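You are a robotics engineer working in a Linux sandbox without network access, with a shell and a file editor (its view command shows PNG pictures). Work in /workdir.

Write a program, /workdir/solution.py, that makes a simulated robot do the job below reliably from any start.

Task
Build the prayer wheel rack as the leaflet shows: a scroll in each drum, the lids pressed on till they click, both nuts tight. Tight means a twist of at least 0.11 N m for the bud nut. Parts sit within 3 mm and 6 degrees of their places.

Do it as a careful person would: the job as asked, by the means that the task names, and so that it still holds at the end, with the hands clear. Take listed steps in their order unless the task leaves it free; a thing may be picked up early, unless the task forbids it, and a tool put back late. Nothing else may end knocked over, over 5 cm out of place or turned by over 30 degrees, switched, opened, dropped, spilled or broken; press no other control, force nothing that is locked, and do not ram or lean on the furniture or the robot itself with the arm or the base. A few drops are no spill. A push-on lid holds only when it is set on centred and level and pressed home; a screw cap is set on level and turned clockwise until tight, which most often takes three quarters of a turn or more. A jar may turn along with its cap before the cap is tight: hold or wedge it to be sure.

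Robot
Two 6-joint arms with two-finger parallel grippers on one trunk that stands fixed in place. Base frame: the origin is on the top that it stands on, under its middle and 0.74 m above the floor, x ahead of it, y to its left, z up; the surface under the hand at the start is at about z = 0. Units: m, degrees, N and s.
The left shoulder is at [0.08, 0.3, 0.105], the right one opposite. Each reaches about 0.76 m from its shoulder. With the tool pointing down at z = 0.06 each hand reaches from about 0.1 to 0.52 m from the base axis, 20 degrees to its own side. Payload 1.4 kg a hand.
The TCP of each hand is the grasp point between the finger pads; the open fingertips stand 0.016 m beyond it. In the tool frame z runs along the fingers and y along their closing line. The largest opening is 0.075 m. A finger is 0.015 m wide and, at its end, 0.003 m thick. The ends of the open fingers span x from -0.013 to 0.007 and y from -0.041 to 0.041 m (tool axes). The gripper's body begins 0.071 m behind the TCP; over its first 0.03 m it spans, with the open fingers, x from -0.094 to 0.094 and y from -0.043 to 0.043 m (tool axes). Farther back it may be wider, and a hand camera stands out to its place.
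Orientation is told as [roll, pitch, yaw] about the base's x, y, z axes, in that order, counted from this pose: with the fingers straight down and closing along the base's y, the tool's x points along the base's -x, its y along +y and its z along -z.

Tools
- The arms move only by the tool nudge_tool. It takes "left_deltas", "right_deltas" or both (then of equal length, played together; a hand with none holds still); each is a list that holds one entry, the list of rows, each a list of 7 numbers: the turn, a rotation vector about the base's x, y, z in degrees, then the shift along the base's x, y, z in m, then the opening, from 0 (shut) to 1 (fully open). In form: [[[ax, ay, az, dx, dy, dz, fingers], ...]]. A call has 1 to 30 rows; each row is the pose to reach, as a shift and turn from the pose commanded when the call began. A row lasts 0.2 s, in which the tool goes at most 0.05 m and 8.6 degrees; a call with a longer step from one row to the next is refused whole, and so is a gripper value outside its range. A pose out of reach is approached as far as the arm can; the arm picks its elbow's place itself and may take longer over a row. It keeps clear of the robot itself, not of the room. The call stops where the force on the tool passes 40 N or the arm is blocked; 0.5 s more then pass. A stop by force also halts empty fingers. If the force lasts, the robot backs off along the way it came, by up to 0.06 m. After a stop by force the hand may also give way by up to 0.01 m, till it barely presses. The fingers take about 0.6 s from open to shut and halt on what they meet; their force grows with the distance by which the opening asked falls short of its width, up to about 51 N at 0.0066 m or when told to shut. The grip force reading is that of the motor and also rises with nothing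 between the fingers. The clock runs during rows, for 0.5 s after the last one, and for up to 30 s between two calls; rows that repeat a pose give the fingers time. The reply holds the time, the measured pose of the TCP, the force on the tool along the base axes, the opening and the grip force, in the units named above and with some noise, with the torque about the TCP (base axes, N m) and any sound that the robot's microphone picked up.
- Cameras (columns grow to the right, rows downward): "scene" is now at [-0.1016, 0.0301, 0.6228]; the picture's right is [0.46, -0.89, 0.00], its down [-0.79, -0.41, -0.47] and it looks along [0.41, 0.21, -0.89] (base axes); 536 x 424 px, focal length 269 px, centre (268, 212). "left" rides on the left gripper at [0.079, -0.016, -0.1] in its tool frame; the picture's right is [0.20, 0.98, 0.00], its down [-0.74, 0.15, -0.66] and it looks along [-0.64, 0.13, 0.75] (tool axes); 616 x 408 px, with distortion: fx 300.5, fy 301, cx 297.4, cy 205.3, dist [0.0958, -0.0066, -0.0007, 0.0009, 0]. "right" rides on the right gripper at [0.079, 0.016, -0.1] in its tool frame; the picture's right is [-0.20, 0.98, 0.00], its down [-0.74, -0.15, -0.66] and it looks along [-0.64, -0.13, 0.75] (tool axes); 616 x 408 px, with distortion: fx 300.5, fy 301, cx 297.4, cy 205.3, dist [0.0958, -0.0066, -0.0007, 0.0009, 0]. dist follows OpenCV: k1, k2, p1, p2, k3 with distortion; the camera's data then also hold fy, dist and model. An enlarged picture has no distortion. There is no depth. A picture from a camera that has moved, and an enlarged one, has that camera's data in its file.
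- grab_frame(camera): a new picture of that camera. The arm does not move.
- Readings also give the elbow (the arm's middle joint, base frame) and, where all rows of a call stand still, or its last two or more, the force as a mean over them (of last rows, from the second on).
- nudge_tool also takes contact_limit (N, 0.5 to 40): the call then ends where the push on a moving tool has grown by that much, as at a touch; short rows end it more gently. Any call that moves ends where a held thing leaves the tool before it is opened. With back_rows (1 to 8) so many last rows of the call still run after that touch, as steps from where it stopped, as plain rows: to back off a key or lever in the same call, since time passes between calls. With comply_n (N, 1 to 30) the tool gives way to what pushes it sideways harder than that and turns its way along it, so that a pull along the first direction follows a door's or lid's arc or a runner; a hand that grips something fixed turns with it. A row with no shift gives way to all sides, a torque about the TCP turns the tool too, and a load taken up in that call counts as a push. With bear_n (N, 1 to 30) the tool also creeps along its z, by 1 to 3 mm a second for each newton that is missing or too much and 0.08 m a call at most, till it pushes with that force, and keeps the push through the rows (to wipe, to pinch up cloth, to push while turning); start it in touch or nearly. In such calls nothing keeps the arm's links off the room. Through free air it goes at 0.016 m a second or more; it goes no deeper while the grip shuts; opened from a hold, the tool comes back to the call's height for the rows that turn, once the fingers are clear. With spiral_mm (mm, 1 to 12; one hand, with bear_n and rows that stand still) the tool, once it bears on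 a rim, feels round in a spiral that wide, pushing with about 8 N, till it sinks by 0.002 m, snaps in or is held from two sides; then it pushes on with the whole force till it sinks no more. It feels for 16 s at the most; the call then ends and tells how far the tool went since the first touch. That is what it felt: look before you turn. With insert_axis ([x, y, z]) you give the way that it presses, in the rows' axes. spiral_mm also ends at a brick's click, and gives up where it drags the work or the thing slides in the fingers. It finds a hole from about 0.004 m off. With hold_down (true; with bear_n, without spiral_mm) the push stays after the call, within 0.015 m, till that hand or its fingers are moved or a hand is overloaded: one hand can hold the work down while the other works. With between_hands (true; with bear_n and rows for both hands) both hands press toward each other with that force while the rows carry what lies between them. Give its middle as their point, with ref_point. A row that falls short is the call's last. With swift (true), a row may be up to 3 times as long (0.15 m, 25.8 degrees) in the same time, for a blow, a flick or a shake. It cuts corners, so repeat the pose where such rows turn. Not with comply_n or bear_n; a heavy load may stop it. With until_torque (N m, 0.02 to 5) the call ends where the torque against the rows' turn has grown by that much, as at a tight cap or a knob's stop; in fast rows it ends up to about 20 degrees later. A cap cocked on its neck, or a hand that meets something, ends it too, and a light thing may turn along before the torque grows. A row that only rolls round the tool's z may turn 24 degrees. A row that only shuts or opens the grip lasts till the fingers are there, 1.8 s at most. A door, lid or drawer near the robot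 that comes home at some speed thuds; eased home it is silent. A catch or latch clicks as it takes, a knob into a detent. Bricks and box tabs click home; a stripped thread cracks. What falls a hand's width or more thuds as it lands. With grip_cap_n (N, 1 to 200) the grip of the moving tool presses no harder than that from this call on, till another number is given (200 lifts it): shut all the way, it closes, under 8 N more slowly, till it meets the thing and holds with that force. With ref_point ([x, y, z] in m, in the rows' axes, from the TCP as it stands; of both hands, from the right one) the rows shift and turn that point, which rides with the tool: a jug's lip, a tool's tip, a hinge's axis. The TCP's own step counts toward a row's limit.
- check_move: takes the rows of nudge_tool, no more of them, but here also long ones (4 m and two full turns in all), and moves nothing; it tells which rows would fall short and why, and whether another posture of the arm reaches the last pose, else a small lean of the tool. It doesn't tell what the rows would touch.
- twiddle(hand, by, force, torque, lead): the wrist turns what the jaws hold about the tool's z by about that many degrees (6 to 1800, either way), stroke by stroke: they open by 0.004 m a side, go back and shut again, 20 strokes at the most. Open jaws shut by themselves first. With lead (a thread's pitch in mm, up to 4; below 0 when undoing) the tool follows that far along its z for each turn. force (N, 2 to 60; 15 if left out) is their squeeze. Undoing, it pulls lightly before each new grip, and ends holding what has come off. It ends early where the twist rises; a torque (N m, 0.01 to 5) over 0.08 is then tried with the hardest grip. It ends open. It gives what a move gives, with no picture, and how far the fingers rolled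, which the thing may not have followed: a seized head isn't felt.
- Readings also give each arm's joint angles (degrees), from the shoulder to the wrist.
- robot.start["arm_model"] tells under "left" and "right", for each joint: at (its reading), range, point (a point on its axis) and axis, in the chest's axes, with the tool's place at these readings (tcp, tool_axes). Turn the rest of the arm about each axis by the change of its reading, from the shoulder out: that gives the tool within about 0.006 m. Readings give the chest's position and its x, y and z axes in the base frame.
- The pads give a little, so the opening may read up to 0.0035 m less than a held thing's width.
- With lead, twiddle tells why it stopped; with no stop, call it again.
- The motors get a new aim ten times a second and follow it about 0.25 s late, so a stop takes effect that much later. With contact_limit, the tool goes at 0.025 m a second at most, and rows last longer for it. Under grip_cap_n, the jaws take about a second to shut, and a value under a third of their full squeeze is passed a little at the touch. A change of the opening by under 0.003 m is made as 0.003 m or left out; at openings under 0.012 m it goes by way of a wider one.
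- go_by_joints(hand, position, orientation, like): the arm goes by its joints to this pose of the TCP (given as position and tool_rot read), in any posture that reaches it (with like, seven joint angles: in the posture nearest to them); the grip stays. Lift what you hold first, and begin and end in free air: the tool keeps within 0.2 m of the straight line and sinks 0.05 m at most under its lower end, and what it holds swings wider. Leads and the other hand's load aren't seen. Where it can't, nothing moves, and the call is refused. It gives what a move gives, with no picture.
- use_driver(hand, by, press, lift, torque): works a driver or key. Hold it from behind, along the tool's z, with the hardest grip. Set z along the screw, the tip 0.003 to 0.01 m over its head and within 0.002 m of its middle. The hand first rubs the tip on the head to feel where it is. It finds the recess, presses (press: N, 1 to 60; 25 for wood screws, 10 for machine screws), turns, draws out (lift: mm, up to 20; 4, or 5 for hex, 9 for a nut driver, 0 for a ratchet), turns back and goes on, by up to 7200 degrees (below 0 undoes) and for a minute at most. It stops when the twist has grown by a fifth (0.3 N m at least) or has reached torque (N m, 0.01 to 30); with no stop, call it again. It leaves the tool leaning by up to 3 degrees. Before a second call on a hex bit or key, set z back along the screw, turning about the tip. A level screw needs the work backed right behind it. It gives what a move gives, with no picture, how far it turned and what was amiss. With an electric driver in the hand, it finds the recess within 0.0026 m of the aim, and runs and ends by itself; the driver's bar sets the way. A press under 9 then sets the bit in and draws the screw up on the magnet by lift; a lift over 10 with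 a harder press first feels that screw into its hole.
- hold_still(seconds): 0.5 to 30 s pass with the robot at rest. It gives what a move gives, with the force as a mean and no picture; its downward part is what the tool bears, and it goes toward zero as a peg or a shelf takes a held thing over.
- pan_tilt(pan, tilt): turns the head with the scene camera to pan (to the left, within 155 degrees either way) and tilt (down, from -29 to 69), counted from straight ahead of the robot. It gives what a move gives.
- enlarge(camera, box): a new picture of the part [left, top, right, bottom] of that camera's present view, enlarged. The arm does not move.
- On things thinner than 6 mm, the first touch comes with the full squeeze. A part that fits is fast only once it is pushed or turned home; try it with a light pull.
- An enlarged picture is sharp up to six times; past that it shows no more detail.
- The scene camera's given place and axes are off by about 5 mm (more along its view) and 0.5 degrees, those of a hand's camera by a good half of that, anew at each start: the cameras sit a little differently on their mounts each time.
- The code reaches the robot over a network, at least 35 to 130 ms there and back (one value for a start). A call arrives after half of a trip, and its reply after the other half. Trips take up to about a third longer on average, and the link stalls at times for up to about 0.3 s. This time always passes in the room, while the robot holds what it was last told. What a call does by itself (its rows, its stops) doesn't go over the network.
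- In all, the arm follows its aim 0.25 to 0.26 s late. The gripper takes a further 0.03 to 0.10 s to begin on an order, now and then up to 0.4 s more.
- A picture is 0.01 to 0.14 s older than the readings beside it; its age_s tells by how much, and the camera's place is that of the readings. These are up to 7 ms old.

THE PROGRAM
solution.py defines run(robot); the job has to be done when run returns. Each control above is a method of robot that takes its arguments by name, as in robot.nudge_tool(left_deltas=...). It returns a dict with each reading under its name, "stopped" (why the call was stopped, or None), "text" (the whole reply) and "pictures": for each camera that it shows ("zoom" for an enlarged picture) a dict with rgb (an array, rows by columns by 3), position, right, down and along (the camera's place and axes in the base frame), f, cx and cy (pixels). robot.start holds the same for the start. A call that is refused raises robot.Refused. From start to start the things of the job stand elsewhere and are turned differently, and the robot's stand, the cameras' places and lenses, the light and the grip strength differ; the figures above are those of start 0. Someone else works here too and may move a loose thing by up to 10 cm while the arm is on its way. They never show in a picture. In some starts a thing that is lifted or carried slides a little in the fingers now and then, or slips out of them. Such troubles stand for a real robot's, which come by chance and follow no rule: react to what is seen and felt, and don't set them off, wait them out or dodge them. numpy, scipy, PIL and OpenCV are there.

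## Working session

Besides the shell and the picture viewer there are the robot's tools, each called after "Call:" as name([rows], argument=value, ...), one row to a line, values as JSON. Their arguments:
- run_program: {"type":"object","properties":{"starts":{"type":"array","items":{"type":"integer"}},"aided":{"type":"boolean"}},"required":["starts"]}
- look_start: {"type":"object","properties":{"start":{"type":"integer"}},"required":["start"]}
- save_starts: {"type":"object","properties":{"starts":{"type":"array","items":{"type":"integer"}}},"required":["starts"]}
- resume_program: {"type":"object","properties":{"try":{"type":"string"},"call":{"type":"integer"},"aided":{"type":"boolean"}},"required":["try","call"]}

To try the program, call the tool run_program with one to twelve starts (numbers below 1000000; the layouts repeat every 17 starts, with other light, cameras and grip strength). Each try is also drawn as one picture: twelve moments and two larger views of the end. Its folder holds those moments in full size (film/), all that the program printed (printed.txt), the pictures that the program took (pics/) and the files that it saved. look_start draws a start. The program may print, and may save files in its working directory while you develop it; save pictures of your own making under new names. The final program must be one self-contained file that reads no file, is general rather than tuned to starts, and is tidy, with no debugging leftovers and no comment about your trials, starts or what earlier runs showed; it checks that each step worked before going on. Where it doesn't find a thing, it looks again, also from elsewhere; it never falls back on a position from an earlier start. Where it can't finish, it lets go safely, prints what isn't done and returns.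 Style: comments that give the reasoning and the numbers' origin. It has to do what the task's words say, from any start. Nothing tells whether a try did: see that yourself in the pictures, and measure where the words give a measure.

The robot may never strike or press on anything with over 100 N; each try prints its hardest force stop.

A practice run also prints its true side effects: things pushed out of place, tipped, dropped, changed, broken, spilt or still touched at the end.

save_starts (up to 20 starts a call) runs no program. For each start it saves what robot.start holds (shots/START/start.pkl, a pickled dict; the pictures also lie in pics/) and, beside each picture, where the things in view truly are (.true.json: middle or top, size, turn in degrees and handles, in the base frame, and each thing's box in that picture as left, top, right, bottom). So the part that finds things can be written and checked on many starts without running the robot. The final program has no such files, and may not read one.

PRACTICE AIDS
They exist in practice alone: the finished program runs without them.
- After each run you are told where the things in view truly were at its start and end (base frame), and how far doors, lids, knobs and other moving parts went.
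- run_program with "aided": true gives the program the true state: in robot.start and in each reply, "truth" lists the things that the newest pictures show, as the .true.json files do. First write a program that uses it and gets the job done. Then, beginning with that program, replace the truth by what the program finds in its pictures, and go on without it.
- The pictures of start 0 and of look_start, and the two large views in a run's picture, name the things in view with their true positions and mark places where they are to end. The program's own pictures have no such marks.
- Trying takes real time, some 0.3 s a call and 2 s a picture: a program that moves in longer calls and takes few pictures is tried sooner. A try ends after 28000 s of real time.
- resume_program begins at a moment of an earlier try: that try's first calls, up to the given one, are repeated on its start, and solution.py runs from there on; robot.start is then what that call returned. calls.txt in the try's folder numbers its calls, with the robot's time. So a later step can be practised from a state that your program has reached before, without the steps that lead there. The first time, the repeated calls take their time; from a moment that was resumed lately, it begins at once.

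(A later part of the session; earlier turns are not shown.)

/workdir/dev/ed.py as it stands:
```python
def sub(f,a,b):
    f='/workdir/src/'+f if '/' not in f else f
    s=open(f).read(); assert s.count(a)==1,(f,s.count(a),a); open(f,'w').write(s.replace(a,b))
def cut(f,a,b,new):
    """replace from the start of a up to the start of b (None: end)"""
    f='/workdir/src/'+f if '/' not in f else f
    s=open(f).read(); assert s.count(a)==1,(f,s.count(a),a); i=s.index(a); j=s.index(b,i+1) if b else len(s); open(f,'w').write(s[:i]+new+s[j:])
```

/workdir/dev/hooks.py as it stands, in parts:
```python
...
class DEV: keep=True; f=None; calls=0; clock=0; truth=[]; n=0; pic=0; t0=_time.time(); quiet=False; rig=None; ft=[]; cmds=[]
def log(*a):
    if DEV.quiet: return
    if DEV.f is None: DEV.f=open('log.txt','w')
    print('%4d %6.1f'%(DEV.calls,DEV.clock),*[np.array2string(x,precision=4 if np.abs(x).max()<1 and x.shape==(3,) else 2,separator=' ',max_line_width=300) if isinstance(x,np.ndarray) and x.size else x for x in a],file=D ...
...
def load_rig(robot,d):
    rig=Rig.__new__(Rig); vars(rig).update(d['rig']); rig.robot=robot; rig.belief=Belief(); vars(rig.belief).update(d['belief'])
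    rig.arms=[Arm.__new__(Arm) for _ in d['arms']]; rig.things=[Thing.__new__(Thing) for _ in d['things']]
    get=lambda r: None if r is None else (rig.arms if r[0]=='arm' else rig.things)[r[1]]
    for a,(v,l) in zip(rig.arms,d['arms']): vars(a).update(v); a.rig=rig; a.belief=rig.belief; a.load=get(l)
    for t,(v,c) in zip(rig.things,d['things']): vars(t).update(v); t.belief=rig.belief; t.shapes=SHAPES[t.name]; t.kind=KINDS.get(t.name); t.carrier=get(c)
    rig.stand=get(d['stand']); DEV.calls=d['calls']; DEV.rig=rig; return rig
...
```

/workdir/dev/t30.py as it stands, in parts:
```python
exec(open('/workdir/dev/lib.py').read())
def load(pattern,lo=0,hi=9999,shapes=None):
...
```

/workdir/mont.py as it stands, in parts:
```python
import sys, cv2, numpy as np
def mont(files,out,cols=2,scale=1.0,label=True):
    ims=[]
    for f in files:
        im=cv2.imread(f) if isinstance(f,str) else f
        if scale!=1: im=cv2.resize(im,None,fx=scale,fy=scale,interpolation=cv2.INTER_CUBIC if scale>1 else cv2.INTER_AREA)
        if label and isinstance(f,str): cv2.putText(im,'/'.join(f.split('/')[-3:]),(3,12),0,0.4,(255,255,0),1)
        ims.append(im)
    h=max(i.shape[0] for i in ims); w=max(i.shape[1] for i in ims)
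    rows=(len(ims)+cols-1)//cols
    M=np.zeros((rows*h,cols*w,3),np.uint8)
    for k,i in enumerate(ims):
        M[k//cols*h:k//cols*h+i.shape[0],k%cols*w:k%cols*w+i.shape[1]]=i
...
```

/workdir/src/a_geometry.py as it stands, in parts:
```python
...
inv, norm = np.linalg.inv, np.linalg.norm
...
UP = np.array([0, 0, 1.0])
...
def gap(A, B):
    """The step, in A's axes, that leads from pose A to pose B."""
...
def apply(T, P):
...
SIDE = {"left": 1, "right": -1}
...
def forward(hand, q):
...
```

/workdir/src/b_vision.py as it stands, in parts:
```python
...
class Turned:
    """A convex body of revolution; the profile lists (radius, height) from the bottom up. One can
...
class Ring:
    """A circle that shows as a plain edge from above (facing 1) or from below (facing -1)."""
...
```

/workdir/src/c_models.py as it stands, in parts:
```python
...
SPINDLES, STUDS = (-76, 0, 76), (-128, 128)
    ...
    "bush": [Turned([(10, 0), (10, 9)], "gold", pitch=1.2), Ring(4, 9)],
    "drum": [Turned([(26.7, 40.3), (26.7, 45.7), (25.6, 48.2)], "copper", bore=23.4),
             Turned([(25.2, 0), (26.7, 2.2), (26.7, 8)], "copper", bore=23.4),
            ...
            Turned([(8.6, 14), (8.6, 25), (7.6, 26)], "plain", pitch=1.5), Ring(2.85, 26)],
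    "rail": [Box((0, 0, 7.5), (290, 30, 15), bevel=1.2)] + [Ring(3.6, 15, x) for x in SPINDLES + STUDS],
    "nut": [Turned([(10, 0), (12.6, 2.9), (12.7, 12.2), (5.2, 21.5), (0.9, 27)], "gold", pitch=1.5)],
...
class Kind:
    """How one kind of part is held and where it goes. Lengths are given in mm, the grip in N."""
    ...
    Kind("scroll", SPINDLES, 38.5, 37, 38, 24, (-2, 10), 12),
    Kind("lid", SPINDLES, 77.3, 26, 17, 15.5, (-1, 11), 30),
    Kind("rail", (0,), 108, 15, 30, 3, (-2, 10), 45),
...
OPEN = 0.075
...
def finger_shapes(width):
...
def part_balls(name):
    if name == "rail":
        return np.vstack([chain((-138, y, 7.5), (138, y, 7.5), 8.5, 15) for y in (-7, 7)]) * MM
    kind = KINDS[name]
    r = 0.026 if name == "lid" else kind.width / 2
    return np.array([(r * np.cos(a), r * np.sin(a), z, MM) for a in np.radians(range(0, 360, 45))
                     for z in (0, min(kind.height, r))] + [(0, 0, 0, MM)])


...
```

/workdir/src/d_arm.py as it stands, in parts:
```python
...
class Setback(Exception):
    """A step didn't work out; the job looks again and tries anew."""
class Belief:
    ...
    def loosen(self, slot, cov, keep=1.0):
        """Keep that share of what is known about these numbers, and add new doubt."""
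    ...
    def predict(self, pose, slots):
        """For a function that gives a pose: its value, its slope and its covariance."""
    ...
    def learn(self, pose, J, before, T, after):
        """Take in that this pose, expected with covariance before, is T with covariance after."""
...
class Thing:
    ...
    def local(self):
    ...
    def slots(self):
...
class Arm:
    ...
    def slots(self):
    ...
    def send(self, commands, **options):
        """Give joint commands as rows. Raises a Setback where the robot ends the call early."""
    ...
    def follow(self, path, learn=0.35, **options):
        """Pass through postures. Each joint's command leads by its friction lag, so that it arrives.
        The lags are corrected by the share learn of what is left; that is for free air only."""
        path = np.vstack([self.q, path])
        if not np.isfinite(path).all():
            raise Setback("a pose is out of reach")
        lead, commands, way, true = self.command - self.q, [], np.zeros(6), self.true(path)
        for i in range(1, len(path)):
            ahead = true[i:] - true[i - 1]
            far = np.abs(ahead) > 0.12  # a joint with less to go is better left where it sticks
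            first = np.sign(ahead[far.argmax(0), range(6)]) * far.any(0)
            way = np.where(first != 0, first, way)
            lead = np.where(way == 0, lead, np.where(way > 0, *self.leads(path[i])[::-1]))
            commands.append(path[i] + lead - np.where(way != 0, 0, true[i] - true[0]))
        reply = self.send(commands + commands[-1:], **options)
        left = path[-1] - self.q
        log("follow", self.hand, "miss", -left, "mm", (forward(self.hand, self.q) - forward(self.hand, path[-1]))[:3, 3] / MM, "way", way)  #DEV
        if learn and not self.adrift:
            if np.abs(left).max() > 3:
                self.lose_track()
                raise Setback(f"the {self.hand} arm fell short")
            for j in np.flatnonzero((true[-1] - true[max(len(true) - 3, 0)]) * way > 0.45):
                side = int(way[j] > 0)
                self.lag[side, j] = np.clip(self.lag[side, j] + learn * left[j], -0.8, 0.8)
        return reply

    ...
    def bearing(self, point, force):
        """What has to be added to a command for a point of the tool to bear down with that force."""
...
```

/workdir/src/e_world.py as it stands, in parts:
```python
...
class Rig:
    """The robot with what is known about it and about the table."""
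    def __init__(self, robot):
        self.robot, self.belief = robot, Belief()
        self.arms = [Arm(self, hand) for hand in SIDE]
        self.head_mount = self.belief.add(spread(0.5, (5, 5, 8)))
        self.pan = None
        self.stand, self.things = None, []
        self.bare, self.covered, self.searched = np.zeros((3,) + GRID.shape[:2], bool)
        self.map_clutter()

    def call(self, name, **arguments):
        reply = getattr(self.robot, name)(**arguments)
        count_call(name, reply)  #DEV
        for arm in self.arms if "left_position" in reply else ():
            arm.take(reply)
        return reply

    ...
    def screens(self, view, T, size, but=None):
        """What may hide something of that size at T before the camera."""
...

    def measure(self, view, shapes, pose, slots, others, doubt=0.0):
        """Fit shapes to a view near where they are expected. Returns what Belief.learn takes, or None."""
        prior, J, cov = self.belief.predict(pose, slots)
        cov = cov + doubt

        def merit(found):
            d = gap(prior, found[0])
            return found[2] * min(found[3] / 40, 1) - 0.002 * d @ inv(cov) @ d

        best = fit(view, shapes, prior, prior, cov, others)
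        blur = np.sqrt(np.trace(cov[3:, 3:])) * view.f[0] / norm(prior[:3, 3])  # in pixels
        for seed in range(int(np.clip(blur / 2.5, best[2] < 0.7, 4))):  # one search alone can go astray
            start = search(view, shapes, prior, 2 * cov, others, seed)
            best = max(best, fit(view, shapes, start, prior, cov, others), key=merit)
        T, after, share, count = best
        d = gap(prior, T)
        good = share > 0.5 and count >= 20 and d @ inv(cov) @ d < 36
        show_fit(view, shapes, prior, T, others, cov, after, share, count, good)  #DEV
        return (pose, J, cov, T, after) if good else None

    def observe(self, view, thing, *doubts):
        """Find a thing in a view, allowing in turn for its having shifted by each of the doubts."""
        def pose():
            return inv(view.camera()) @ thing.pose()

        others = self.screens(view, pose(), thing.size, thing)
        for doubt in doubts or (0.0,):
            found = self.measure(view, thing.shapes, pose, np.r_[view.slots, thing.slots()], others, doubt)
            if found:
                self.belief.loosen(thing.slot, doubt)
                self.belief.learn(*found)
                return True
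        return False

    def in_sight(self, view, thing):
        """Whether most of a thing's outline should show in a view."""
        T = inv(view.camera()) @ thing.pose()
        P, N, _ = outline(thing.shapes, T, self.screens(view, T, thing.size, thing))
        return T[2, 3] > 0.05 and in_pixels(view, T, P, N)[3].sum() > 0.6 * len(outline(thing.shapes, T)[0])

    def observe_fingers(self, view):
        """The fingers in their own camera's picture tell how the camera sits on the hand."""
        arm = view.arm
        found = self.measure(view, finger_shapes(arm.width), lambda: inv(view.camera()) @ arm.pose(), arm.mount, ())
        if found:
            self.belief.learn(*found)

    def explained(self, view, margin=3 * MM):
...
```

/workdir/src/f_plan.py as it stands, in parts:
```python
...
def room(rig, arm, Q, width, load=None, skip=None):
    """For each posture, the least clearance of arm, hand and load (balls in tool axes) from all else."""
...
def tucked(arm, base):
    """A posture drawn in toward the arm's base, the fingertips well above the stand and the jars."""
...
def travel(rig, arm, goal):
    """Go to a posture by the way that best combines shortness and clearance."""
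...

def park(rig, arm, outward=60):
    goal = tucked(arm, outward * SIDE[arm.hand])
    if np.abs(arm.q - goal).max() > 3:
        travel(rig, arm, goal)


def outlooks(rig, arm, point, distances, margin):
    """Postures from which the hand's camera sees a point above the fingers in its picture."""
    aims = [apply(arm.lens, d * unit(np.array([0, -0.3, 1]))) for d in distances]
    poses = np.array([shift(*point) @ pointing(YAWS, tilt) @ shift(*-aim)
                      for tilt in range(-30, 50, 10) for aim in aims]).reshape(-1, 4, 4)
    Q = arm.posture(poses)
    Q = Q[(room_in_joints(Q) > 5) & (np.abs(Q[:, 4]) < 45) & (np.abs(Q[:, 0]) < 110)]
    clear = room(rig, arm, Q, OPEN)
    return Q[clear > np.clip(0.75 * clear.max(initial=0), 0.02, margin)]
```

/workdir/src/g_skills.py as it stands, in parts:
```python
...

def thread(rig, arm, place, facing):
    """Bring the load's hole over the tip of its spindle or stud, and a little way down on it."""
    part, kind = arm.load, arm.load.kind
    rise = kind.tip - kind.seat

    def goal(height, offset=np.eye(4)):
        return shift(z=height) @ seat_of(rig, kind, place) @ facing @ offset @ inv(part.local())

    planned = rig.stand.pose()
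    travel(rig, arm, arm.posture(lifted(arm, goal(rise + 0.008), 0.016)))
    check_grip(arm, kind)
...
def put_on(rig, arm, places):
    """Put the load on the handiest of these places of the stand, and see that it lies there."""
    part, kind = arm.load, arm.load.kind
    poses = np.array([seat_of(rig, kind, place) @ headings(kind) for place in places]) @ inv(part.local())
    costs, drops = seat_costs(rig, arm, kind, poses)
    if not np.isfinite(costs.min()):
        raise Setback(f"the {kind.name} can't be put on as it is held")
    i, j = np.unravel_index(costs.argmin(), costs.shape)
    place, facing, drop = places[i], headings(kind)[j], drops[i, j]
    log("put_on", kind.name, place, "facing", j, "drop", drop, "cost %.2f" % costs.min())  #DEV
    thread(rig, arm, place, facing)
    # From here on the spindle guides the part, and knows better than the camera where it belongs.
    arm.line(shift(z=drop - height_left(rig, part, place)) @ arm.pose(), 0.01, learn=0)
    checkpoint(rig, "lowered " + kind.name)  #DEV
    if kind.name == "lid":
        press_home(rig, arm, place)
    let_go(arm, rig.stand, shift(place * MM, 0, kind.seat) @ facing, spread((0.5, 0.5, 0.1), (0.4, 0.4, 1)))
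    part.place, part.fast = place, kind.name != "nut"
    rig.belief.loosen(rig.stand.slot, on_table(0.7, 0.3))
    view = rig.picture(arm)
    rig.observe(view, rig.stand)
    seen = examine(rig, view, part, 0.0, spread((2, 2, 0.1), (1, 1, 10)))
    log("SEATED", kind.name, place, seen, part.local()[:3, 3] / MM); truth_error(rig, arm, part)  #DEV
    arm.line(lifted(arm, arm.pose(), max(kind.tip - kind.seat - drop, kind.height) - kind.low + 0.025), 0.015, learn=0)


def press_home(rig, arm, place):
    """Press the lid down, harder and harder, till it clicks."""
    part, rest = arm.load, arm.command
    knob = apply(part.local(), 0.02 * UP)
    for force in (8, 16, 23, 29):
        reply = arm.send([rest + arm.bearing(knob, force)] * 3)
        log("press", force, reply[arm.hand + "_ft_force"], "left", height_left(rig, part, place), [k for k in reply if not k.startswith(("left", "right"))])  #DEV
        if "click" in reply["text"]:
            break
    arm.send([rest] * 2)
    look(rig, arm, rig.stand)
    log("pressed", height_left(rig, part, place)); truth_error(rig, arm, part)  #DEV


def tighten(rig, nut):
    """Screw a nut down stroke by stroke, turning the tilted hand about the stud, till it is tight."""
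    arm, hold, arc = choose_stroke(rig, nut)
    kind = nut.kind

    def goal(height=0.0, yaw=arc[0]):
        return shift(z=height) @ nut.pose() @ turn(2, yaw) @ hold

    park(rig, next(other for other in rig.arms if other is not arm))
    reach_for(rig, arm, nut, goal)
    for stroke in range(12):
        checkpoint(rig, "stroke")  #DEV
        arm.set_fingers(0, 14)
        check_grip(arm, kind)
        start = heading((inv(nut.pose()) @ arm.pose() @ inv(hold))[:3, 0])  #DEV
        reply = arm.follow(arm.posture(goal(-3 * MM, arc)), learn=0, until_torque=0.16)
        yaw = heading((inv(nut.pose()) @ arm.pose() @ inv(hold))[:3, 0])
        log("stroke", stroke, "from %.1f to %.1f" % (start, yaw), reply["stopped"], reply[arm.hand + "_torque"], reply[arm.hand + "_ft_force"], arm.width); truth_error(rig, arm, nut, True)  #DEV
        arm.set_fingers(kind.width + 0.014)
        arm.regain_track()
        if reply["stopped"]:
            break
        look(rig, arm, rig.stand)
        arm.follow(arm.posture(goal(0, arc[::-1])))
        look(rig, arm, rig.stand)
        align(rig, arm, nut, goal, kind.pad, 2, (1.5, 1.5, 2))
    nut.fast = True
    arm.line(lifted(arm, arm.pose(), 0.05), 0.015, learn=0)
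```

View /tmp/m.png

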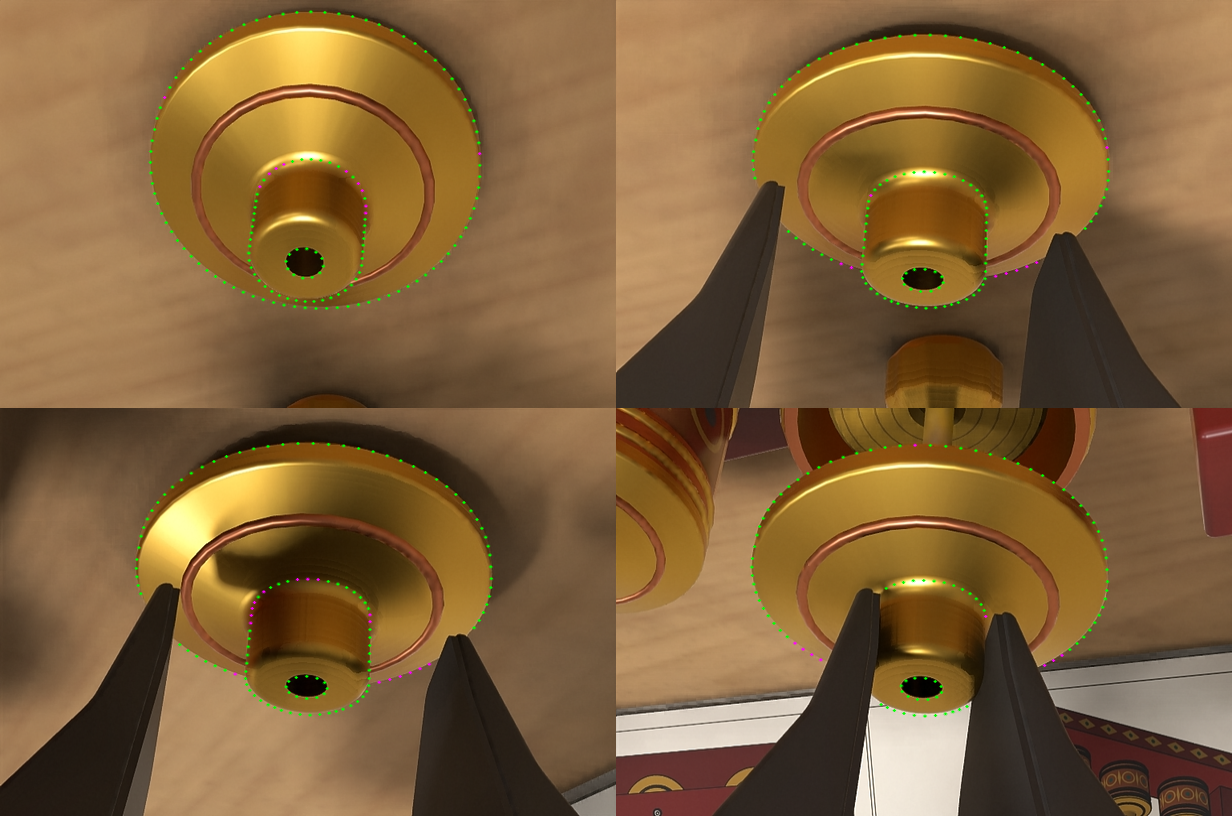

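```bash
cd /workdir; cp -r src bak/src_016; cat > /tmp/e.py <<'E'
import sys; sys.path.insert(0,'/workdir/dev')
from ed import *
cut('c_models.py','    "drum": [Turned','    "rail": [Box','''    "drum": [Turned([(26.85, 40.5), (26.85, 45.9), (25.75, 48.4)], "copper", bore=23.5),
             Turned([(25.35, 0), (26.85, 2.2), (26.85, 8)], "copper", bore=23.5),
             Turned([(25.75, 8), (25.75, 40.5)], "copper", bore=23.5), Ring(23.55, 48.4)],
    "scroll": [Turned([(18.3, 0), (19.35, 1), (19.35, 36.1), (18, 37.4)], "gold"), Ring(3.45, 35.5)],
    "lid": [Turned([(26.95, 5.8), (26.95, 8.65), (9, 13.4)], "gold"),
            Turned([(9, 13.4), (9, 25), (7.6, 26)], "plain", pitch=1.5), Ring(3, 26)],
''')
sub('c_models.py','Kind("lid", SPINDLES, 77.3, 26, 17, 15.5, (-1, 11), 30)','Kind("lid", SPINDLES, 77.3, 26, 18, 15.5, (-1, 11), 30)')
sub('c_models.py','r = 0.026 if name','r = 0.027 if name')
sub('e_world.py','''    def measure(self, view, shapes, pose, slots, others, doubt=0.0):
        """Fit shapes to a view near where they are expected. Returns what Belief.learn takes, or None."""
        prior, J, cov = self.belief.predict(pose, slots)
        cov = cov + doubt
''','''    def measure(self, view, shapes, pose, slots, others):
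        """Fit shapes to a view near where they are expected; if they are there, learn from it."""
        prior, J, cov = self.belief.predict(pose, slots)
''')
sub('e_world.py','''        return (pose, J, cov, T, after) if good else None
''','''        if good:
            self.belief.learn(pose, J, cov, T, after)
        return good
''')
cut('e_world.py','        others = self.screens(view, pose(), thing.size, thing)','    def in_sight','''        others, known = self.screens(view, pose(), thing.size, thing), self.belief.P.copy()
        for doubt in doubts or (0.0,):
            self.belief.loosen(thing.slot, doubt)
            if self.measure(view, thing.shapes, pose, np.r_[view.slots, thing.slots()], others):
                return True
            self.belief.P = known.copy()
        return False

''')
sub('e_world.py','''        found = self.measure(view, finger_shapes(arm.width), lambda: inv(view.camera()) @ arm.pose(), arm.mount, ())
        if found:
            self.belief.learn(*found)
''','''        self.measure(view, finger_shapes(arm.width), lambda: inv(view.camera()) @ arm.pose(), arm.mount, ())
''')
sub('e_world.py','''        self.pan = None
''','''        self.pan, self.heard = None, ""
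''')
sub('e_world.py','''        for arm in self.arms if''','''        self.heard += str(reply.get("heard", ""))
        for arm in self.arms if''')
sub('d_arm.py','''            if np.abs(left).max() > 3:
''','''            error = gap(forward(self.hand, self.q), forward(self.hand, path[-1]))
            if norm(error[:3]) > np.radians(4) or norm(error[3:]) > 0.02:
''')
sub('d_arm.py','''np.clip(self.lag[side, j] + learn * left[j], -0.8, 0.8)''','''np.clip(self.lag[side, j] + learn * np.clip(left[j], -1, 1), -0.8, 0.8)''')
cut('f_plan.py','def park(','def outlooks','''def park(rig, arm):
    """Draw an arm in and turn it outward, as far as what stands beside the table allows."""
    Q = np.array([tucked(arm, outward * SIDE[arm.hand]) for outward in (60, 45, 30, 15, 0)])
    goal = Q[np.argmax(np.minimum(room(rig, arm, Q, OPEN), 0.03))]
    if np.abs(arm.q - goal).max() > 3:
        travel(rig, arm, goal)


''')
cut('g_skills.py','def press_home','def tighten','''def press_home(rig, arm):
    """Press the lid down, harder and harder, till it clicks. Lids take 5 to 25 N."""
    rest, knob = arm.command, apply(arm.load.local(), 0.02 * UP)
    for force in (8, 14, 20, 26, 32):
        if not clicked(rig):
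            reply = arm.send([rest + arm.bearing(knob, force)] * 3)
            log("press", force, reply[arm.hand + "_ft_force"], rig.heard)  #DEV
    arm.send([rest] * 2)
    if not clicked(rig):
        raise Setback("the lid didn't click")


def clicked(rig):
    return "snap" in rig.heard or "click" in rig.heard


''')
sub('g_skills.py','''        press_home(rig, arm, place)''','''        press_home(rig, arm)''')
sub('g_skills.py','''    thread(rig, arm, place, facing)
''','''    thread(rig, arm, place, facing)
    rig.heard = ""
''')
sub('../dev/hooks.py',"rig=Rig.__new__(Rig); vars(rig)","rig=Rig.__new__(Rig); rig.heard=''; vars(rig)")
E
python /tmp/e.py; cat dev/ed.py; ./res 016_start1 357
```

```text
def sub(f,a,b):
    f='/workdir/src/'+f if '/' not in f else f
    s=open(f).read(); assert s.count(a)==1,(f,s.count(a),a); open(f,'w').write(s.replace(a,b))
def cut(f,a,b,new):
    """replace from the start of a up to the start of b (None: end)"""
    f='/workdir/src/'+f if '/' not in f else f
    s=open(f).read(); assert s.count(a)==1,(f,s.count(a),a); i=s.index(a); j=s.index(b,i+1) if b else len(s); open(f,'w').write(s[:i]+new+s[j:])
1796 linesTraceback (most recent call last):
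  File "/tmp/e.py", line 80, in <module>
    sub('../dev/hooks.py',"rig=Rig.__new__(Rig); vars(rig)","rig=Rig.__new__(Rig); rig.heard=''; vars(rig)")
    ~~~^^^^^^^^^^^^^^^^^^^^^^^^^^^^^^^^^^^^^^^^^^^^^^^^^^^^^^^^^^^^^^^^^^^^^^^^^^^^^^^^^^^^^^^^^^^^^^^^^^^^^
  File "/workdir/dev/ed.py", line 3, in sub
    s=open(f).read(); assert s.count(a)==1,(f,s.count(a),a); open(f,'w').write(s.replace(a,b))
      ~~~~^^^
FileNotFoundError: [Errno 2] No such file or directory: '../dev/hooks.py'
```

Call:
resume_program(try="016_start1", call=357, aided=true)

```text
start 1: the program crashed; ended at 371 s after 1 calls; force stops 0; side effects: none; picture: runs/017_start1/film.png
truly, at the start (base frame, m): wheel stand middle [0.276, 0.07, 0.066], turned -90.0 degrees; wheel drum middle [0.201, 0.335, 0.024], turned -49.0 degrees; paper scroll middle [0.401, 0.543, 0.019], turned 147.0 degrees; bearing bush middle [0.118, 0.113, 0.005], turned 10.0 degrees; wheel drum middle [0.11, 0.483, 0.024], turned 135.0 degrees; paper scroll middle [0.273, -0.276, 0.019], turned 119.0 degrees; bearing bush middle [0.126, -0.015, 0.005], turned -129.0 degrees; wheel drum middle [0.198, -0.161, 0.024], turned 4.0 degrees; paper scroll middle [0.202, -0.349, 0.019], turned 65.0 degrees; top rail middle [0.195, 0.059, 0.008], turned -89.0 degrees; drum lid middle [0.375, 0.128, 0.013], turned -180.0 degrees; drum lid middle [0.334, -0.166, 0.013], turned -34.0 degrees; drum lid middle [0.517, -0.254, 0.013], turned -170.0 degrees; bud nut middle [0.408, 0.439, 0.014], turned -23.0 degrees; bud nut middle [0.403, -0.193, 0.014], turned -98.0 degrees; lid middle [0.545, -0.53, 0.104], turned -90.0 degrees
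truly, at the end (base frame, m): wheel stand middle [0.276, 0.07, 0.066], turned -90.0 degrees; paper scroll middle [0.276, 0.145, 0.057], turned 82.0 degrees; wheel drum middle [0.276, 0.069, 0.059], turned -26.0 degrees; wheel drum middle [0.276, -0.006, 0.059], turned -2.0 degrees; paper scroll middle [0.277, -0.006, 0.057], turned 100.0 degrees; top rail middle [0.195, 0.059, 0.008], turned -89.0 degrees; drum lid middle [0.375, 0.128, 0.013], turned -180.0 degrees; drum lid middle [0.334, -0.166, 0.013], turned -34.0 degrees; bud nut middle [0.408, 0.439, 0.014], turned -23.0 degrees; bud nut middle [0.403, -0.193, 0.014], turned -98.0 degrees; leaflet middle [0.559, 0.048, 0.133], turned -92.0 degrees; lid middle [0.545, -0.53, 0.104], turned -90.0 degrees; cinnabar jar middle [0.545, -0.53, 0.054], turned -90.0 degrees
Traceback (most recent call last):
  File "solution.py", line 1795, in run
    build(rig)
    ~~~~~^^^^^
  File "solution.py", line 1712, in build
    advance(rig, kind, setbacks)
    ~~~~~~~^^^^^^^^^^^^^^^^^^^^^
  File "solution.py", line 1669, in advance
    take(rig, arm, part, hold, facing)
    ~~~~^^^^^^^^^^^^^^^^^^^^^^^^^^^^^^
  File "solution.py", line 1422, in take
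    reach_for(rig, arm, part, lambda height=0.0: shift(z=height) @ part.pose() @ facing @ hold)
    ~~~~~~~~~^^^^^^^^^^^^^^^^^^^^^^^^^^^^^^^^^^^^^^^^^^^^^^^^^^^^^^^^^^^^^^^^^^^^^^^^^^^^^^^^^^
  File "solution.py", line 1409, in reach_for
    travel(rig, arm, arm.posture(lifted(arm, goal(), 0.06)))
    ~~~~~~^^^^^^^^^^^^^^^^^^^^^^^^^^^^^^^^^^^^^^^^^^^^^^^^^^
  File "solution.py", line 1341, in travel
    arm.swing(ways[best])
    ~~~~~~~~~^^^^^^^^^^^^
  File "solution.py", line 808, in swing
    self.follow(np.vstack([path[:-1], last + 0.6 * (path[-1] - last), path[-1]]))
    ~~~~~~~~~~~^^^^^^^^^^^^^^^^^^^^^^^^^^^^^^^^^^^^^^^^^^^^^^^^^^^^^^^^^^^^^^^^^^
  File "solution.py", line 783, in follow
    reply = self.send(commands + commands[-1:], **options)
  File "solution.py", line 746, in send
    reply = self.rig.call("nudge_tool", **{self.hand + "_deltas": self.rows(part)}, **options)
  File "solution.py", line 878, in call
    self.heard += str(reply.get("heard", ""))
    ^^^^^^^^^^
AttributeError: 'Rig' object has no attribute 'heard'
```

```bash
cd /workdir; sed -i "s/rig=Rig.__new__(Rig); vars(rig)/rig=Rig.__new__(Rig); rig.heard=''; vars(rig)/" dev/hooks.py; ./res 016_start1 357; python -m pyflakes solution.py 2>&1 | head -3
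```

```text
1796 lines
python3.13: No module named pyflakes
```

Call:
resume_program(try="016_start1", call=357, aided=true)

```text
start 1: the program crashed; ended at 752 s after 472 calls; force stops 0; side effects: pw nut is still touched; picture: runs/018_start1/film.png
truly, at the start (base frame, m): wheel stand middle [0.276, 0.07, 0.066], turned -90.0 degrees; wheel drum middle [0.201, 0.335, 0.024], turned -49.0 degrees; paper scroll middle [0.401, 0.543, 0.019], turned 147.0 degrees; bearing bush middle [0.118, 0.113, 0.005], turned 10.0 degrees; wheel drum middle [0.11, 0.483, 0.024], turned 135.0 degrees; paper scroll middle [0.273, -0.276, 0.019], turned 119.0 degrees; bearing bush middle [0.126, -0.015, 0.005], turned -129.0 degrees; wheel drum middle [0.198, -0.161, 0.024], turned 4.0 degrees; paper scroll middle [0.202, -0.349, 0.019], turned 65.0 degrees; top rail middle [0.195, 0.059, 0.008], turned -89.0 degrees; drum lid middle [0.375, 0.128, 0.013], turned -180.0 degrees; drum lid middle [0.334, -0.166, 0.013], turned -34.0 degrees; drum lid middle [0.517, -0.254, 0.013], turned -170.0 degrees; bud nut middle [0.408, 0.439, 0.014], turned -23.0 degrees; bud nut middle [0.403, -0.193, 0.014], turned -98.0 degrees; lid middle [0.545, -0.53, 0.104], turned -90.0 degrees
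truly, at the end (base frame, m): wheel stand middle [0.276, 0.07, 0.066], turned -90.0 degrees; wheel drum middle [0.276, 0.146, 0.059], turned -174.0 degrees; wheel drum middle [0.276, 0.069, 0.059], turned -26.0 degrees; wheel drum middle [0.276, -0.006, 0.059], turned -2.0 degrees; top rail middle [0.276, 0.07, 0.114], turned -90.0 degrees; drum lid middle [0.276, -0.006, 0.09], turned -150.0 degrees; drum lid middle [0.276, 0.069, 0.09], turned -40.0 degrees; drum lid middle [0.276, 0.146, 0.09], turned -104.0 degrees; bud nut middle [0.277, 0.197, 0.149], turned -47.0 degrees; bud nut middle [0.403, -0.193, 0.014], turned -98.0 degrees; leaflet middle [0.559, 0.048, 0.133], turned -92.0 degrees; cinnabar jar middle [0.545, -0.53, 0.054], turned -90.0 degrees
Traceback (most recent call last):
  File "solution.py", line 1795, in run
    build(rig)
    ~~~~~^^^^^
  File "solution.py", line 1712, in build
    advance(rig, kind, setbacks)
    ~~~~~~~^^^^^^^^^^^^^^^^^^^^^
  File "solution.py", line 1659, in advance
    put_on(rig, holder, places)
    ~~~~~~^^^^^^^^^^^^^^^^^^^^^
  File "solution.py", line 1519, in put_on
    thread(rig, arm, place, facing)
    ~~~~~~^^^^^^^^^^^^^^^^^^^^^^^^^
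  File "solution.py", line 1487, in thread
    align(rig, arm, rig.stand, lambda: goal(rise + 0.005, offset), part.local()[:3, 3],
    ~~~~~^^^^^^^^^^^^^^^^^^^^^^^^^^^^^^^^^^^^^^^^^^^^^^^^^^^^^^^^^^^^^^^^^^^^^^^^^^^^^^
  File "solution.py", line 1390, in align
    look(rig, arm, thing)
    ~~~~^^^^^^^^^^^^^^^^^
  File "solution.py", line 1383, in look
    raise Setback(f"the {thing.name} isn't seen where it was")
<run_path>.Setback: the stand isn't seen where it was
```

```bash
cd /workdir; grep -E "SETBACK|ERR|threaded|SEATED|press|TEXT|stroke|STROKE|explore|BAD|PLAN|CHECKPOINT|held|grip" runs/018_start1/log.txt | sed 's/  */ /g; s/\[ /[/g' | cut -c1-150 | head -120
```

```text
 357 0.0 CHECKPOINT lid real 0
 357 0.0 PLAN lid [0.335 -0.1593 0. ] 0 left grasp 5 facing 27 cost 0.55 take 0.02 give 0.39 None
 376 383.8 grip lid 0.0165
 379 385.5 held lid [0.22 0.62 -0. -1.13 0.21 -1.26]
 388 394.3 ERR lid view 0.2 lat 0.4 up 0.8 dist 143 | z 0.4 true [275. 70. 137.] stand [0.276, 0.07, 0.066] 
 388 394.3 CHECKPOINT hover lid real 42
 391 396.4 threaded lid 0 0 [0.03 -0.07 0.05 0.24 -0.22 -9.25]
 391 396.4 ERR lid view -0.1 lat 1.0 up 0.4 dist 143 | z 0.4 true [276. 69. 122.] stand [0.276, 0.07, 0.066] 
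 392 398.6 CHECKPOINT lowered lid real 55
 393 399.9 press 8 [-1.8, -0.2, 10.1] 
 394 401.1 press 14 [-0.5, 0.3, 17.8] 
 395 402.4 TEXT nudge_tool left joints allow a turn about the tool's z of: [130.0, -120.0] | heard: snap
 395 402.4 press 20 [-1.5, -0.9, 21.0] snap
 399 405.5 SEATED lid 0 True [-0.19 0.17 77.74]
 399 405.5 ERR lid view -1.0 lat 0.7 up 0.3 dist 142 | z 0.9 true [276. 69. 90.] stand [0.276, 0.07, 0.066] 
 400 407.8 CHECKPOINT lid real 106
 400 407.8 PLAN lid [0.3736 0.131 0. ] -76 left grasp 5 facing 24 cost 0.99 take 0.24 give 0.61 None
 410 417.4 grip lid 0.0165
 413 419.0 held lid [-0.19 0.4 0. 0.04 0.02 -0.59]
 422 427.2 ERR lid view -1.0 lat 0.2 up 1.3 dist 143 | z 1.6 true [276. -6. 135.] stand [0.276, 0.07, 0.066] 
 422 427.2 CHECKPOINT hover lid real 139
 425 429.3 threaded lid 0 0 [0.16 -0.23 0.04 -0.18 0.07 -8.26]
 425 429.3 ERR lid view -1.3 lat 0.4 up 1.2 dist 143 | z 1.7 true [277. -6. 122.] stand [0.276, 0.07, 0.066] 
 426 431.6 CHECKPOINT lowered lid real 163
 427 432.9 press 8 [1.4, -4.5, 8.0] 
 428 434.1 press 14 [0.4, -4.1, 12.7] 
 429 435.4 TEXT nudge_tool left joints allow a turn about the tool's z of: [130.0, -110.0] | heard: snap
 429 435.4 press 20 [0.8, -2.8, 16.9] snap
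 433 437.7 SEATED lid -76 True [-76.15 0.14 77.97]
 433 437.7 ERR lid view -0.3 lat 0.4 up 1.6 dist 144 | z 1.4 true [276. -6. 90.] stand [0.276, 0.07, 0.066] 
 434 440.3 CHECKPOINT lid real 215
 434 440.3 PLAN lid [0.5155 -0.25 0. ] 76 right grasp 8 facing 0 cost 2.31 take 0.03 give 0.40 None
 440 452.6 fit lid right BAD share 0.47 n 140 maha 0.5 d [-0. 0.14 0.05 -1.24 0.19 -0.29] sd [0.5681 0.1275 0.1939] f 300 swell 0.05
 440 452.6 fit lid right BAD share 0.47 n 140 maha 0.1 d [-0.02 0.11 0.01 -1.36 0.2 -0.23] sd [0.5874 0.1294 0.2025] f 300 swell 0.01
 440 452.6 fit lid right BAD share 0.47 n 140 maha 0.1 d [-0.02 0.1 -0.01 -1.4 0.21 -0.21] sd [0.5899 0.129 0.2039] f 300 swell -0.00
 440 452.6 SETBACK the lid isn't seen where it was
 481 471.3 CHECKPOINT lid real 272
 481 471.3 PLAN lid [0.5157 -0.2503 0. ] 76 right grasp 6 facing 0 cost 0.61 take 0.03 give 0.40 None
 491 486.9 grip lid 0.0167
 494 488.8 fit lid right BAD share 0.46 n 112 maha 0.8 d [0.1 -0.09 -0. -0.25 0.05 0.01] sd [0.2913 0.075 0.1155] f 940 swell 0.10
 494 488.8 held lid [-0.23 1.7 -0. -0.04 -0.08 -0.7 ]
 500 497.4 fit lid right BAD share 0.49 n 112 maha 0.3 d [0.08 -0.04 0. -0.05 -0.02 0.04] sd [0.2234 0.0614 0.0963] f 940 swell 0.06
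 503 499.6 fit lid right BAD share 0.50 n 112 maha 0.3 d [0.08 -0.06 0. -0.06 -0. 0.06] sd [0.2229 0.0617 0.0974] f 940 swell 0.07
 506 501.9 fit lid right BAD share 0.49 n 112 maha 0.3 d [0.06 -0.01 0. -0.07 -0.02 0.06] sd [0.2241 0.0616 0.0978] f 940 swell 0.04
 506 501.9 ERR lid view -3.7 lat 0.2 up 1.5 dist 143 | z 3.0 true [277. 148. 135.] stand [0.276, 0.07, 0.066] 
 506 501.9 CHECKPOINT hover lid real 315
 509 504.1 threaded lid 0 0 [-0.07 0.85 0.13 -0.8 0.08 -13.44]
 509 504.1 ERR lid view -1.8 lat -0.0 up 1.8 dist 143 | z 2.5 true [276. 146. 116.] stand [0.276, 0.07, 0.066] 
 510 506.2 CHECKPOINT lowered lid real 342
 511 507.6 press 8 [2.6, 5.1, 8.6] 
 512 508.9 press 14 [2.0, 4.4, 14.0] 
 513 510.1 press 20 [1.6, 2.4, 17.1] 
 514 511.3 TEXT nudge_tool right joints allow a turn about the tool's z of: [130.0, -110.0] | heard: snap
 514 511.3 press 26 [-0.4, 0.2, 20.9] snap
 518 514.0 SEATED lid 76 True [76.04 0.17 77.52]
 518 514.0 ERR lid view 0.3 lat 0.6 up 1.1 dist 143 | z 0.8 true [276. 145. 90.] stand [0.276, 0.07, 0.066] 
 519 516.5 CHECKPOINT rail real 406
 519 516.5 PLAN rail [0.1954 0.0612 0. ] 0 right grasp 18 facing 0 cost 2.46 take 2.08 give 0.23 None
 528 527.2 grip rail 0.0297
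 530 529.1 held rail [-0.14 -0.26 0.12 1.07 -0.23 0.96]
 542 542.0 ERR rail view -0.7 lat -0.4 up 0.5 dist 140 | z 0.8 true [275. 70. 145.] stand [0.276, 0.07, 0.066] 
 542 542.0 CHECKPOINT hover rail real 450
 544 544.0 threaded rail 0 0 [-0.02 0.03 0.14 0.83 0.18 -7.48]
 544 544.0 ERR rail view -0.7 lat -0.1 up 0.6 dist 140 | z 0.9 true [276. 71. 131.] stand [0.276, 0.07, 0.066] 
 545 545.6 CHECKPOINT lowered rail real 467
 547 547.0 SEATED rail 0 True [0.02 0.31 107.59]
 547 547.0 ERR rail view -0.6 lat 0.2 up 1.1 dist 139 | z 1.2 true [276. 70. 114.] stand [0.276, 0.07, 0.066] 
 548 549.3 CHECKPOINT nut real 473
 548 549.3 PLAN nut [0.4057 0.441 0. ] 128 left grasp 5 facing 2 cost 1.38 take 0.20 give 0.99 None
 551 558.2 fit nut left BAD share 0.00 n 82 maha 0.0 d [-0. -0. -0. 0. 0. 0.] sd [2.81 3.06 2.35] f 300 swell 0.00
 551 558.2 fit nut left BAD share 0.00 n 82 maha 0.0 d [-0. -0. -0. 0. 0. 0.] sd [4.88 5.02 2.35] f 300 swell 0.00
 552 558.2 fit nut left BAD share 0.24 n 82 maha 4.5 d [-0.01 -0.12 -0.91 -2.31 -1.49 1.62] sd [1.2 0.12 0.84] f 1239 swell 0.09
 552 558.2 SETBACK the nut isn't where the grasp was planned
 587 576.8 CHECKPOINT nut real 519
 587 576.8 PLAN nut [0.4806 0.4025 0. ] 128 left grasp 5 facing 1 cost 1.37 take 0.20 give 0.99 None
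 597 588.5 grip nut 0.0248
 600 590.3 held nut [0.7 1.84 -0. 0.32 -0.19 -1.61]
 612 601.3 ERR nut view -2.3 lat 0.6 up 0.3 dist 138 | z 1.4 true [277. 198. 149.] stand [0.276, 0.07, 0.066] 
 612 601.3 CHECKPOINT hover nut real 555
 615 603.5 threaded nut 0 0 [-0.09 -0.06 -0.14 -1.61 -0.83 -2.12]
 615 603.5 ERR nut view -2.5 lat -0.2 up 0.3 dist 138 | z 1.5 true [276. 198. 141.] stand [0.276, 0.07, 0.066] 
 624 609.6 ERR nut view -2.2 lat -0.2 up 0.4 dist 138 | z 1.5 true [279. 197. 148.] stand [0.276, 0.07, 0.066] 
 624 609.6 CHECKPOINT hover nut real 586
 627 611.7 threaded nut 2 0 [-0.57 -1.66 0.2 5.2 -0.18 1.54]
 627 611.7 ERR nut view -2.1 lat 0.5 up 0.3 dist 138 | z 1.3 true [282. 196. 145.] stand [0.276, 0.07, 0.066] 
 633 615.5 ERR nut view -2.7 lat 0.5 up 0.4 dist 137 | z 1.7 true [276. 198. 148.] stand [0.276, 0.07, 0.066] 
 633 615.5 CHECKPOINT hover nut real 612
 636 617.8 threaded nut -2 0 [-0.23 -0.82 -0.02 -1.55 -0.94 -2.08]
 636 617.8 ERR nut view -2.4 lat -0.3 up 0.6 dist 137 | z 1.6 true [276. 198. 141.] stand [0.276, 0.07, 0.066] 
 642 621.6 ERR nut view -1.7 lat 0.2 up 0.6 dist 137 | z 1.3 true [278. 200. 148.] stand [0.276, 0.07, 0.066] 
 642 621.6 CHECKPOINT hover nut real 641
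 645 623.8 threaded nut 0 2 [0.22 -1.26 0.07 0.39 2.6 1.5 ]
 645 623.8 ERR nut view -1.5 lat -0.3 up 0.4 dist 137 | z 1.0 true [278. 201. 145.] stand [0.276, 0.07, 0.066] 
 654 629.9 ERR nut view -2.6 lat 0.6 up 1.3 dist 136 | z 2.4 true [277. 196. 147.] stand [0.276, 0.07, 0.066] 
 654 629.9 CHECKPOINT hover nut real 671
 657 632.1 threaded nut 0 -2 [0.44 -0.78 -0.38 -1.84 -1.02 -1.84]
 657 632.1 ERR nut view -2.8 lat -0.4 up 0.4 dist 136 | z 1.6 true [276. 198. 141.] stand [0.276, 0.07, 0.066] 
 660 633.7 SETBACK the nut didn't go onto the tip
 698 649.6 CHECKPOINT nut real 747
 707 667.6 CHECKPOINT nut real 766
 707 667.6 PLAN nut [0.1513 -0.0033 0. ] 128 left grasp 5 facing 0 cost 1.38 take 0.20 give 1.01 None
 720 678.9 grip nut 0.0246
 723 680.5 held nut [0. 0.11 -0. -1. -0.16 -0.44]
 729 687.2 ERR nut view -0.9 lat 0.5 up -0.3 dist 135 | z 0.2 true [276. 198. 149.] stand [0.276, 0.07, 0.066] 
 729 687.2 CHECKPOINT hover nut real 796
 732 689.4 threaded nut 0 0 [0.02 -0.68 -0.33 -1.16 -0.54 -2.47]
 732 689.4 ERR nut view -1.9 lat 0.2 up -0.3 dist 135 | z 0.8 true [276. 198. 141.] stand [0.276, 0.07, 0.066] 
 744 697.8 ERR nut view -1.4 lat 0.6 up 0.5 dist 136 | z 1.1 true [279. 198. 147.] stand [0.276, 0.07, 0.066] 
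 744 697.8 CHECKPOINT hover nut real 831
 747 700.0 threaded nut 2 0 [0.28 -1.71 0.38 2.58 1.1 1.64]
 747 700.0 ERR nut view -1.2 lat 0.8 up 0.3 dist 136 | z 0.9 true [279. 198. 145.] stand [0.276, 0.07, 0.066] 
 750 701.6 fit stand left BAD share 0.88 n 18 maha 0.2 d [-0. 0.08 -0.02 -0.35 -0.47 0.16] sd [0.3 1.86 1.74] f 300 swell -0.17
 753 704.2 ERR nut view -2.5 lat 0.3 up -0.2 dist 135 | z 1.2 true [276. 198. 149.] stand [0.276, 0.07, 0.066] 
 753 704.2 CHECKPOINT hover nut real 855
 756 706.4 threaded nut -2 0 [-0. -1. 0.1 -1.6 -0.36 -1.9 ]
 756 706.4 ERR nut view -2.5 lat 0.5 up -0.1 dist 135 | z 1.3 true [276. 198. 141.] stand [0.276, 0.07, 0.066] 
 762 710.2 ERR nut view -2.1 lat 0.8 up 0.4 dist 135 | z 1.5 true [278. 199. 148.] stand [0.276, 0.07, 0.066] 
 762 710.2 CHECKPOINT hover nut real 880
 765 712.4 threaded nut 0 2 [-0.25 -1.41 -0.07 0.33 1.64 1.02]
 765 712.4 ERR nut view -1.5 lat 1.0 up -0.7 dist 135 | z 0.2 true [278. 199. 145.] stand [0.276, 0.07, 0.066] 
```

```bash
cd /workdir; ls runs/018_start1/fits/*.jpg | tr '\n' ' ' | sed 's/runs\/018_start1\/fits\///g; s/.jpg//g' | cut -c1-1500; python mont.py /tmp/m.png 3 0.55 runs/018_start1/fits/{0440,0505,0506,0541,0611,0612,0728,0750,0752}.jpg
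```

```text
0359 0360 0362 0363 0365 0366 0368 0369 0371 0372 0374 0375 0378 0379 0381 0382 0384 0385 0387 0388 0390 0391 0398 0399 0402 0403 0405 0406 0408 0409 0412 0413 0415 0416 0418 0419 0421 0422 0424 0425 0432 0433 0437 0438 0440 0444 0452 0468 0483 0484 0486 0487 0489 0490 0493 0494 0496 0497 0499 0500 0502 0503 0505 0506 0508 0509 0517 0518 0521 0523 0525 0527 0530 0532 0534 0536 0538 0540 0542 0544 0547 0551 0552 0589 0590 0592 0593 0595 0596 0599 0600 0602 0603 0605 0606 0608 0609 0611 0612 0614 0615 0617 0618 0620 0621 0623 0624 0626 0627 0629 0630 0632 0633 0635 0636 0638 0639 0641 0642 0644 0645 0647 0648 0650 0651 0653 0654 0656 0657 0659 0660 0661 0662 0700 0701 0706 0707 0709 0710 0712 0713 0715 0716 0718 0719 0722 0723 0725 0726 0728 0729 0731 0732 0734 0735 0737 0738 0740 0741 0743 0744 0746 0747 0749 0750 0752 0753 0755 0756 0758 0759 0761 0762 0764 0765 0767 0768 0770 0771 0773 0774 0776 0777 0779 0780 0781 0782 0822 0823 0825 0826 0828 0829 [ WARN:0@0.028] global loadsave.cpp:275 findDecoder imread_('runs/018_start1/fits/0541.jpg'): can't open/read file: check file path/integrity
Traceback (most recent call last):
  File "/workdir/mont.py", line 16, in <module>
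    mont(sys.argv[4:],sys.argv[1],int(sys.argv[2]),float(sys.argv[3]))
    ~~~~^^^^^^^^^^^^^^^^^^^^^^^^^^^^^^^^^^^^^^^^^^^^^^^^^^^^^^^^^^^^^^
  File "/workdir/mont.py", line 6, in mont
    if scale!=1: im=cv2.resize(im,None,fx=scale,fy=scale,interpolation=cv2.INTER_CUBIC if scale>1 else cv2.INTER_AREA)
                    ~~~~~~~~~~^^^^^^^^^^^^^^^^^^^^^^^^^^^^^^^^^^^^^^^^^^^^^^^^^^^^^^^^^^^^^^^^^^^^^^^^^^^^^^^^^^^^^^^^
cv2.error: OpenCV(4.12.0) /io/opencv/modules/imgproc/src/resize.cpp:4208: error: (-215:Assertion failed) !ssize.empty() in function 'resize'
```

View /tmp/m.png

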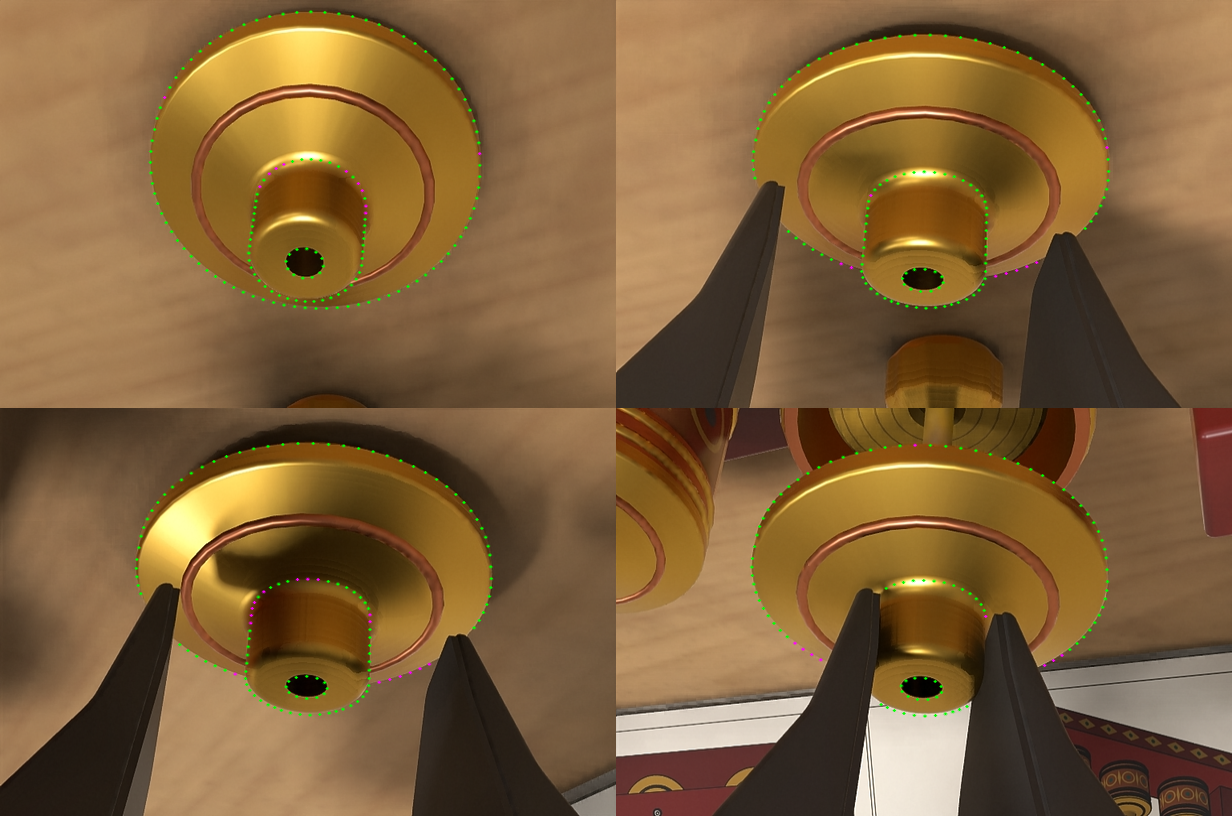

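```bash
cd /workdir; python mont.py /tmp/m.png 3 0.55 runs/018_start1/fits/{0440,0505,0506,0542,0611,0612,0728,0750,0752}.jpg
```

```text
(no output)
```

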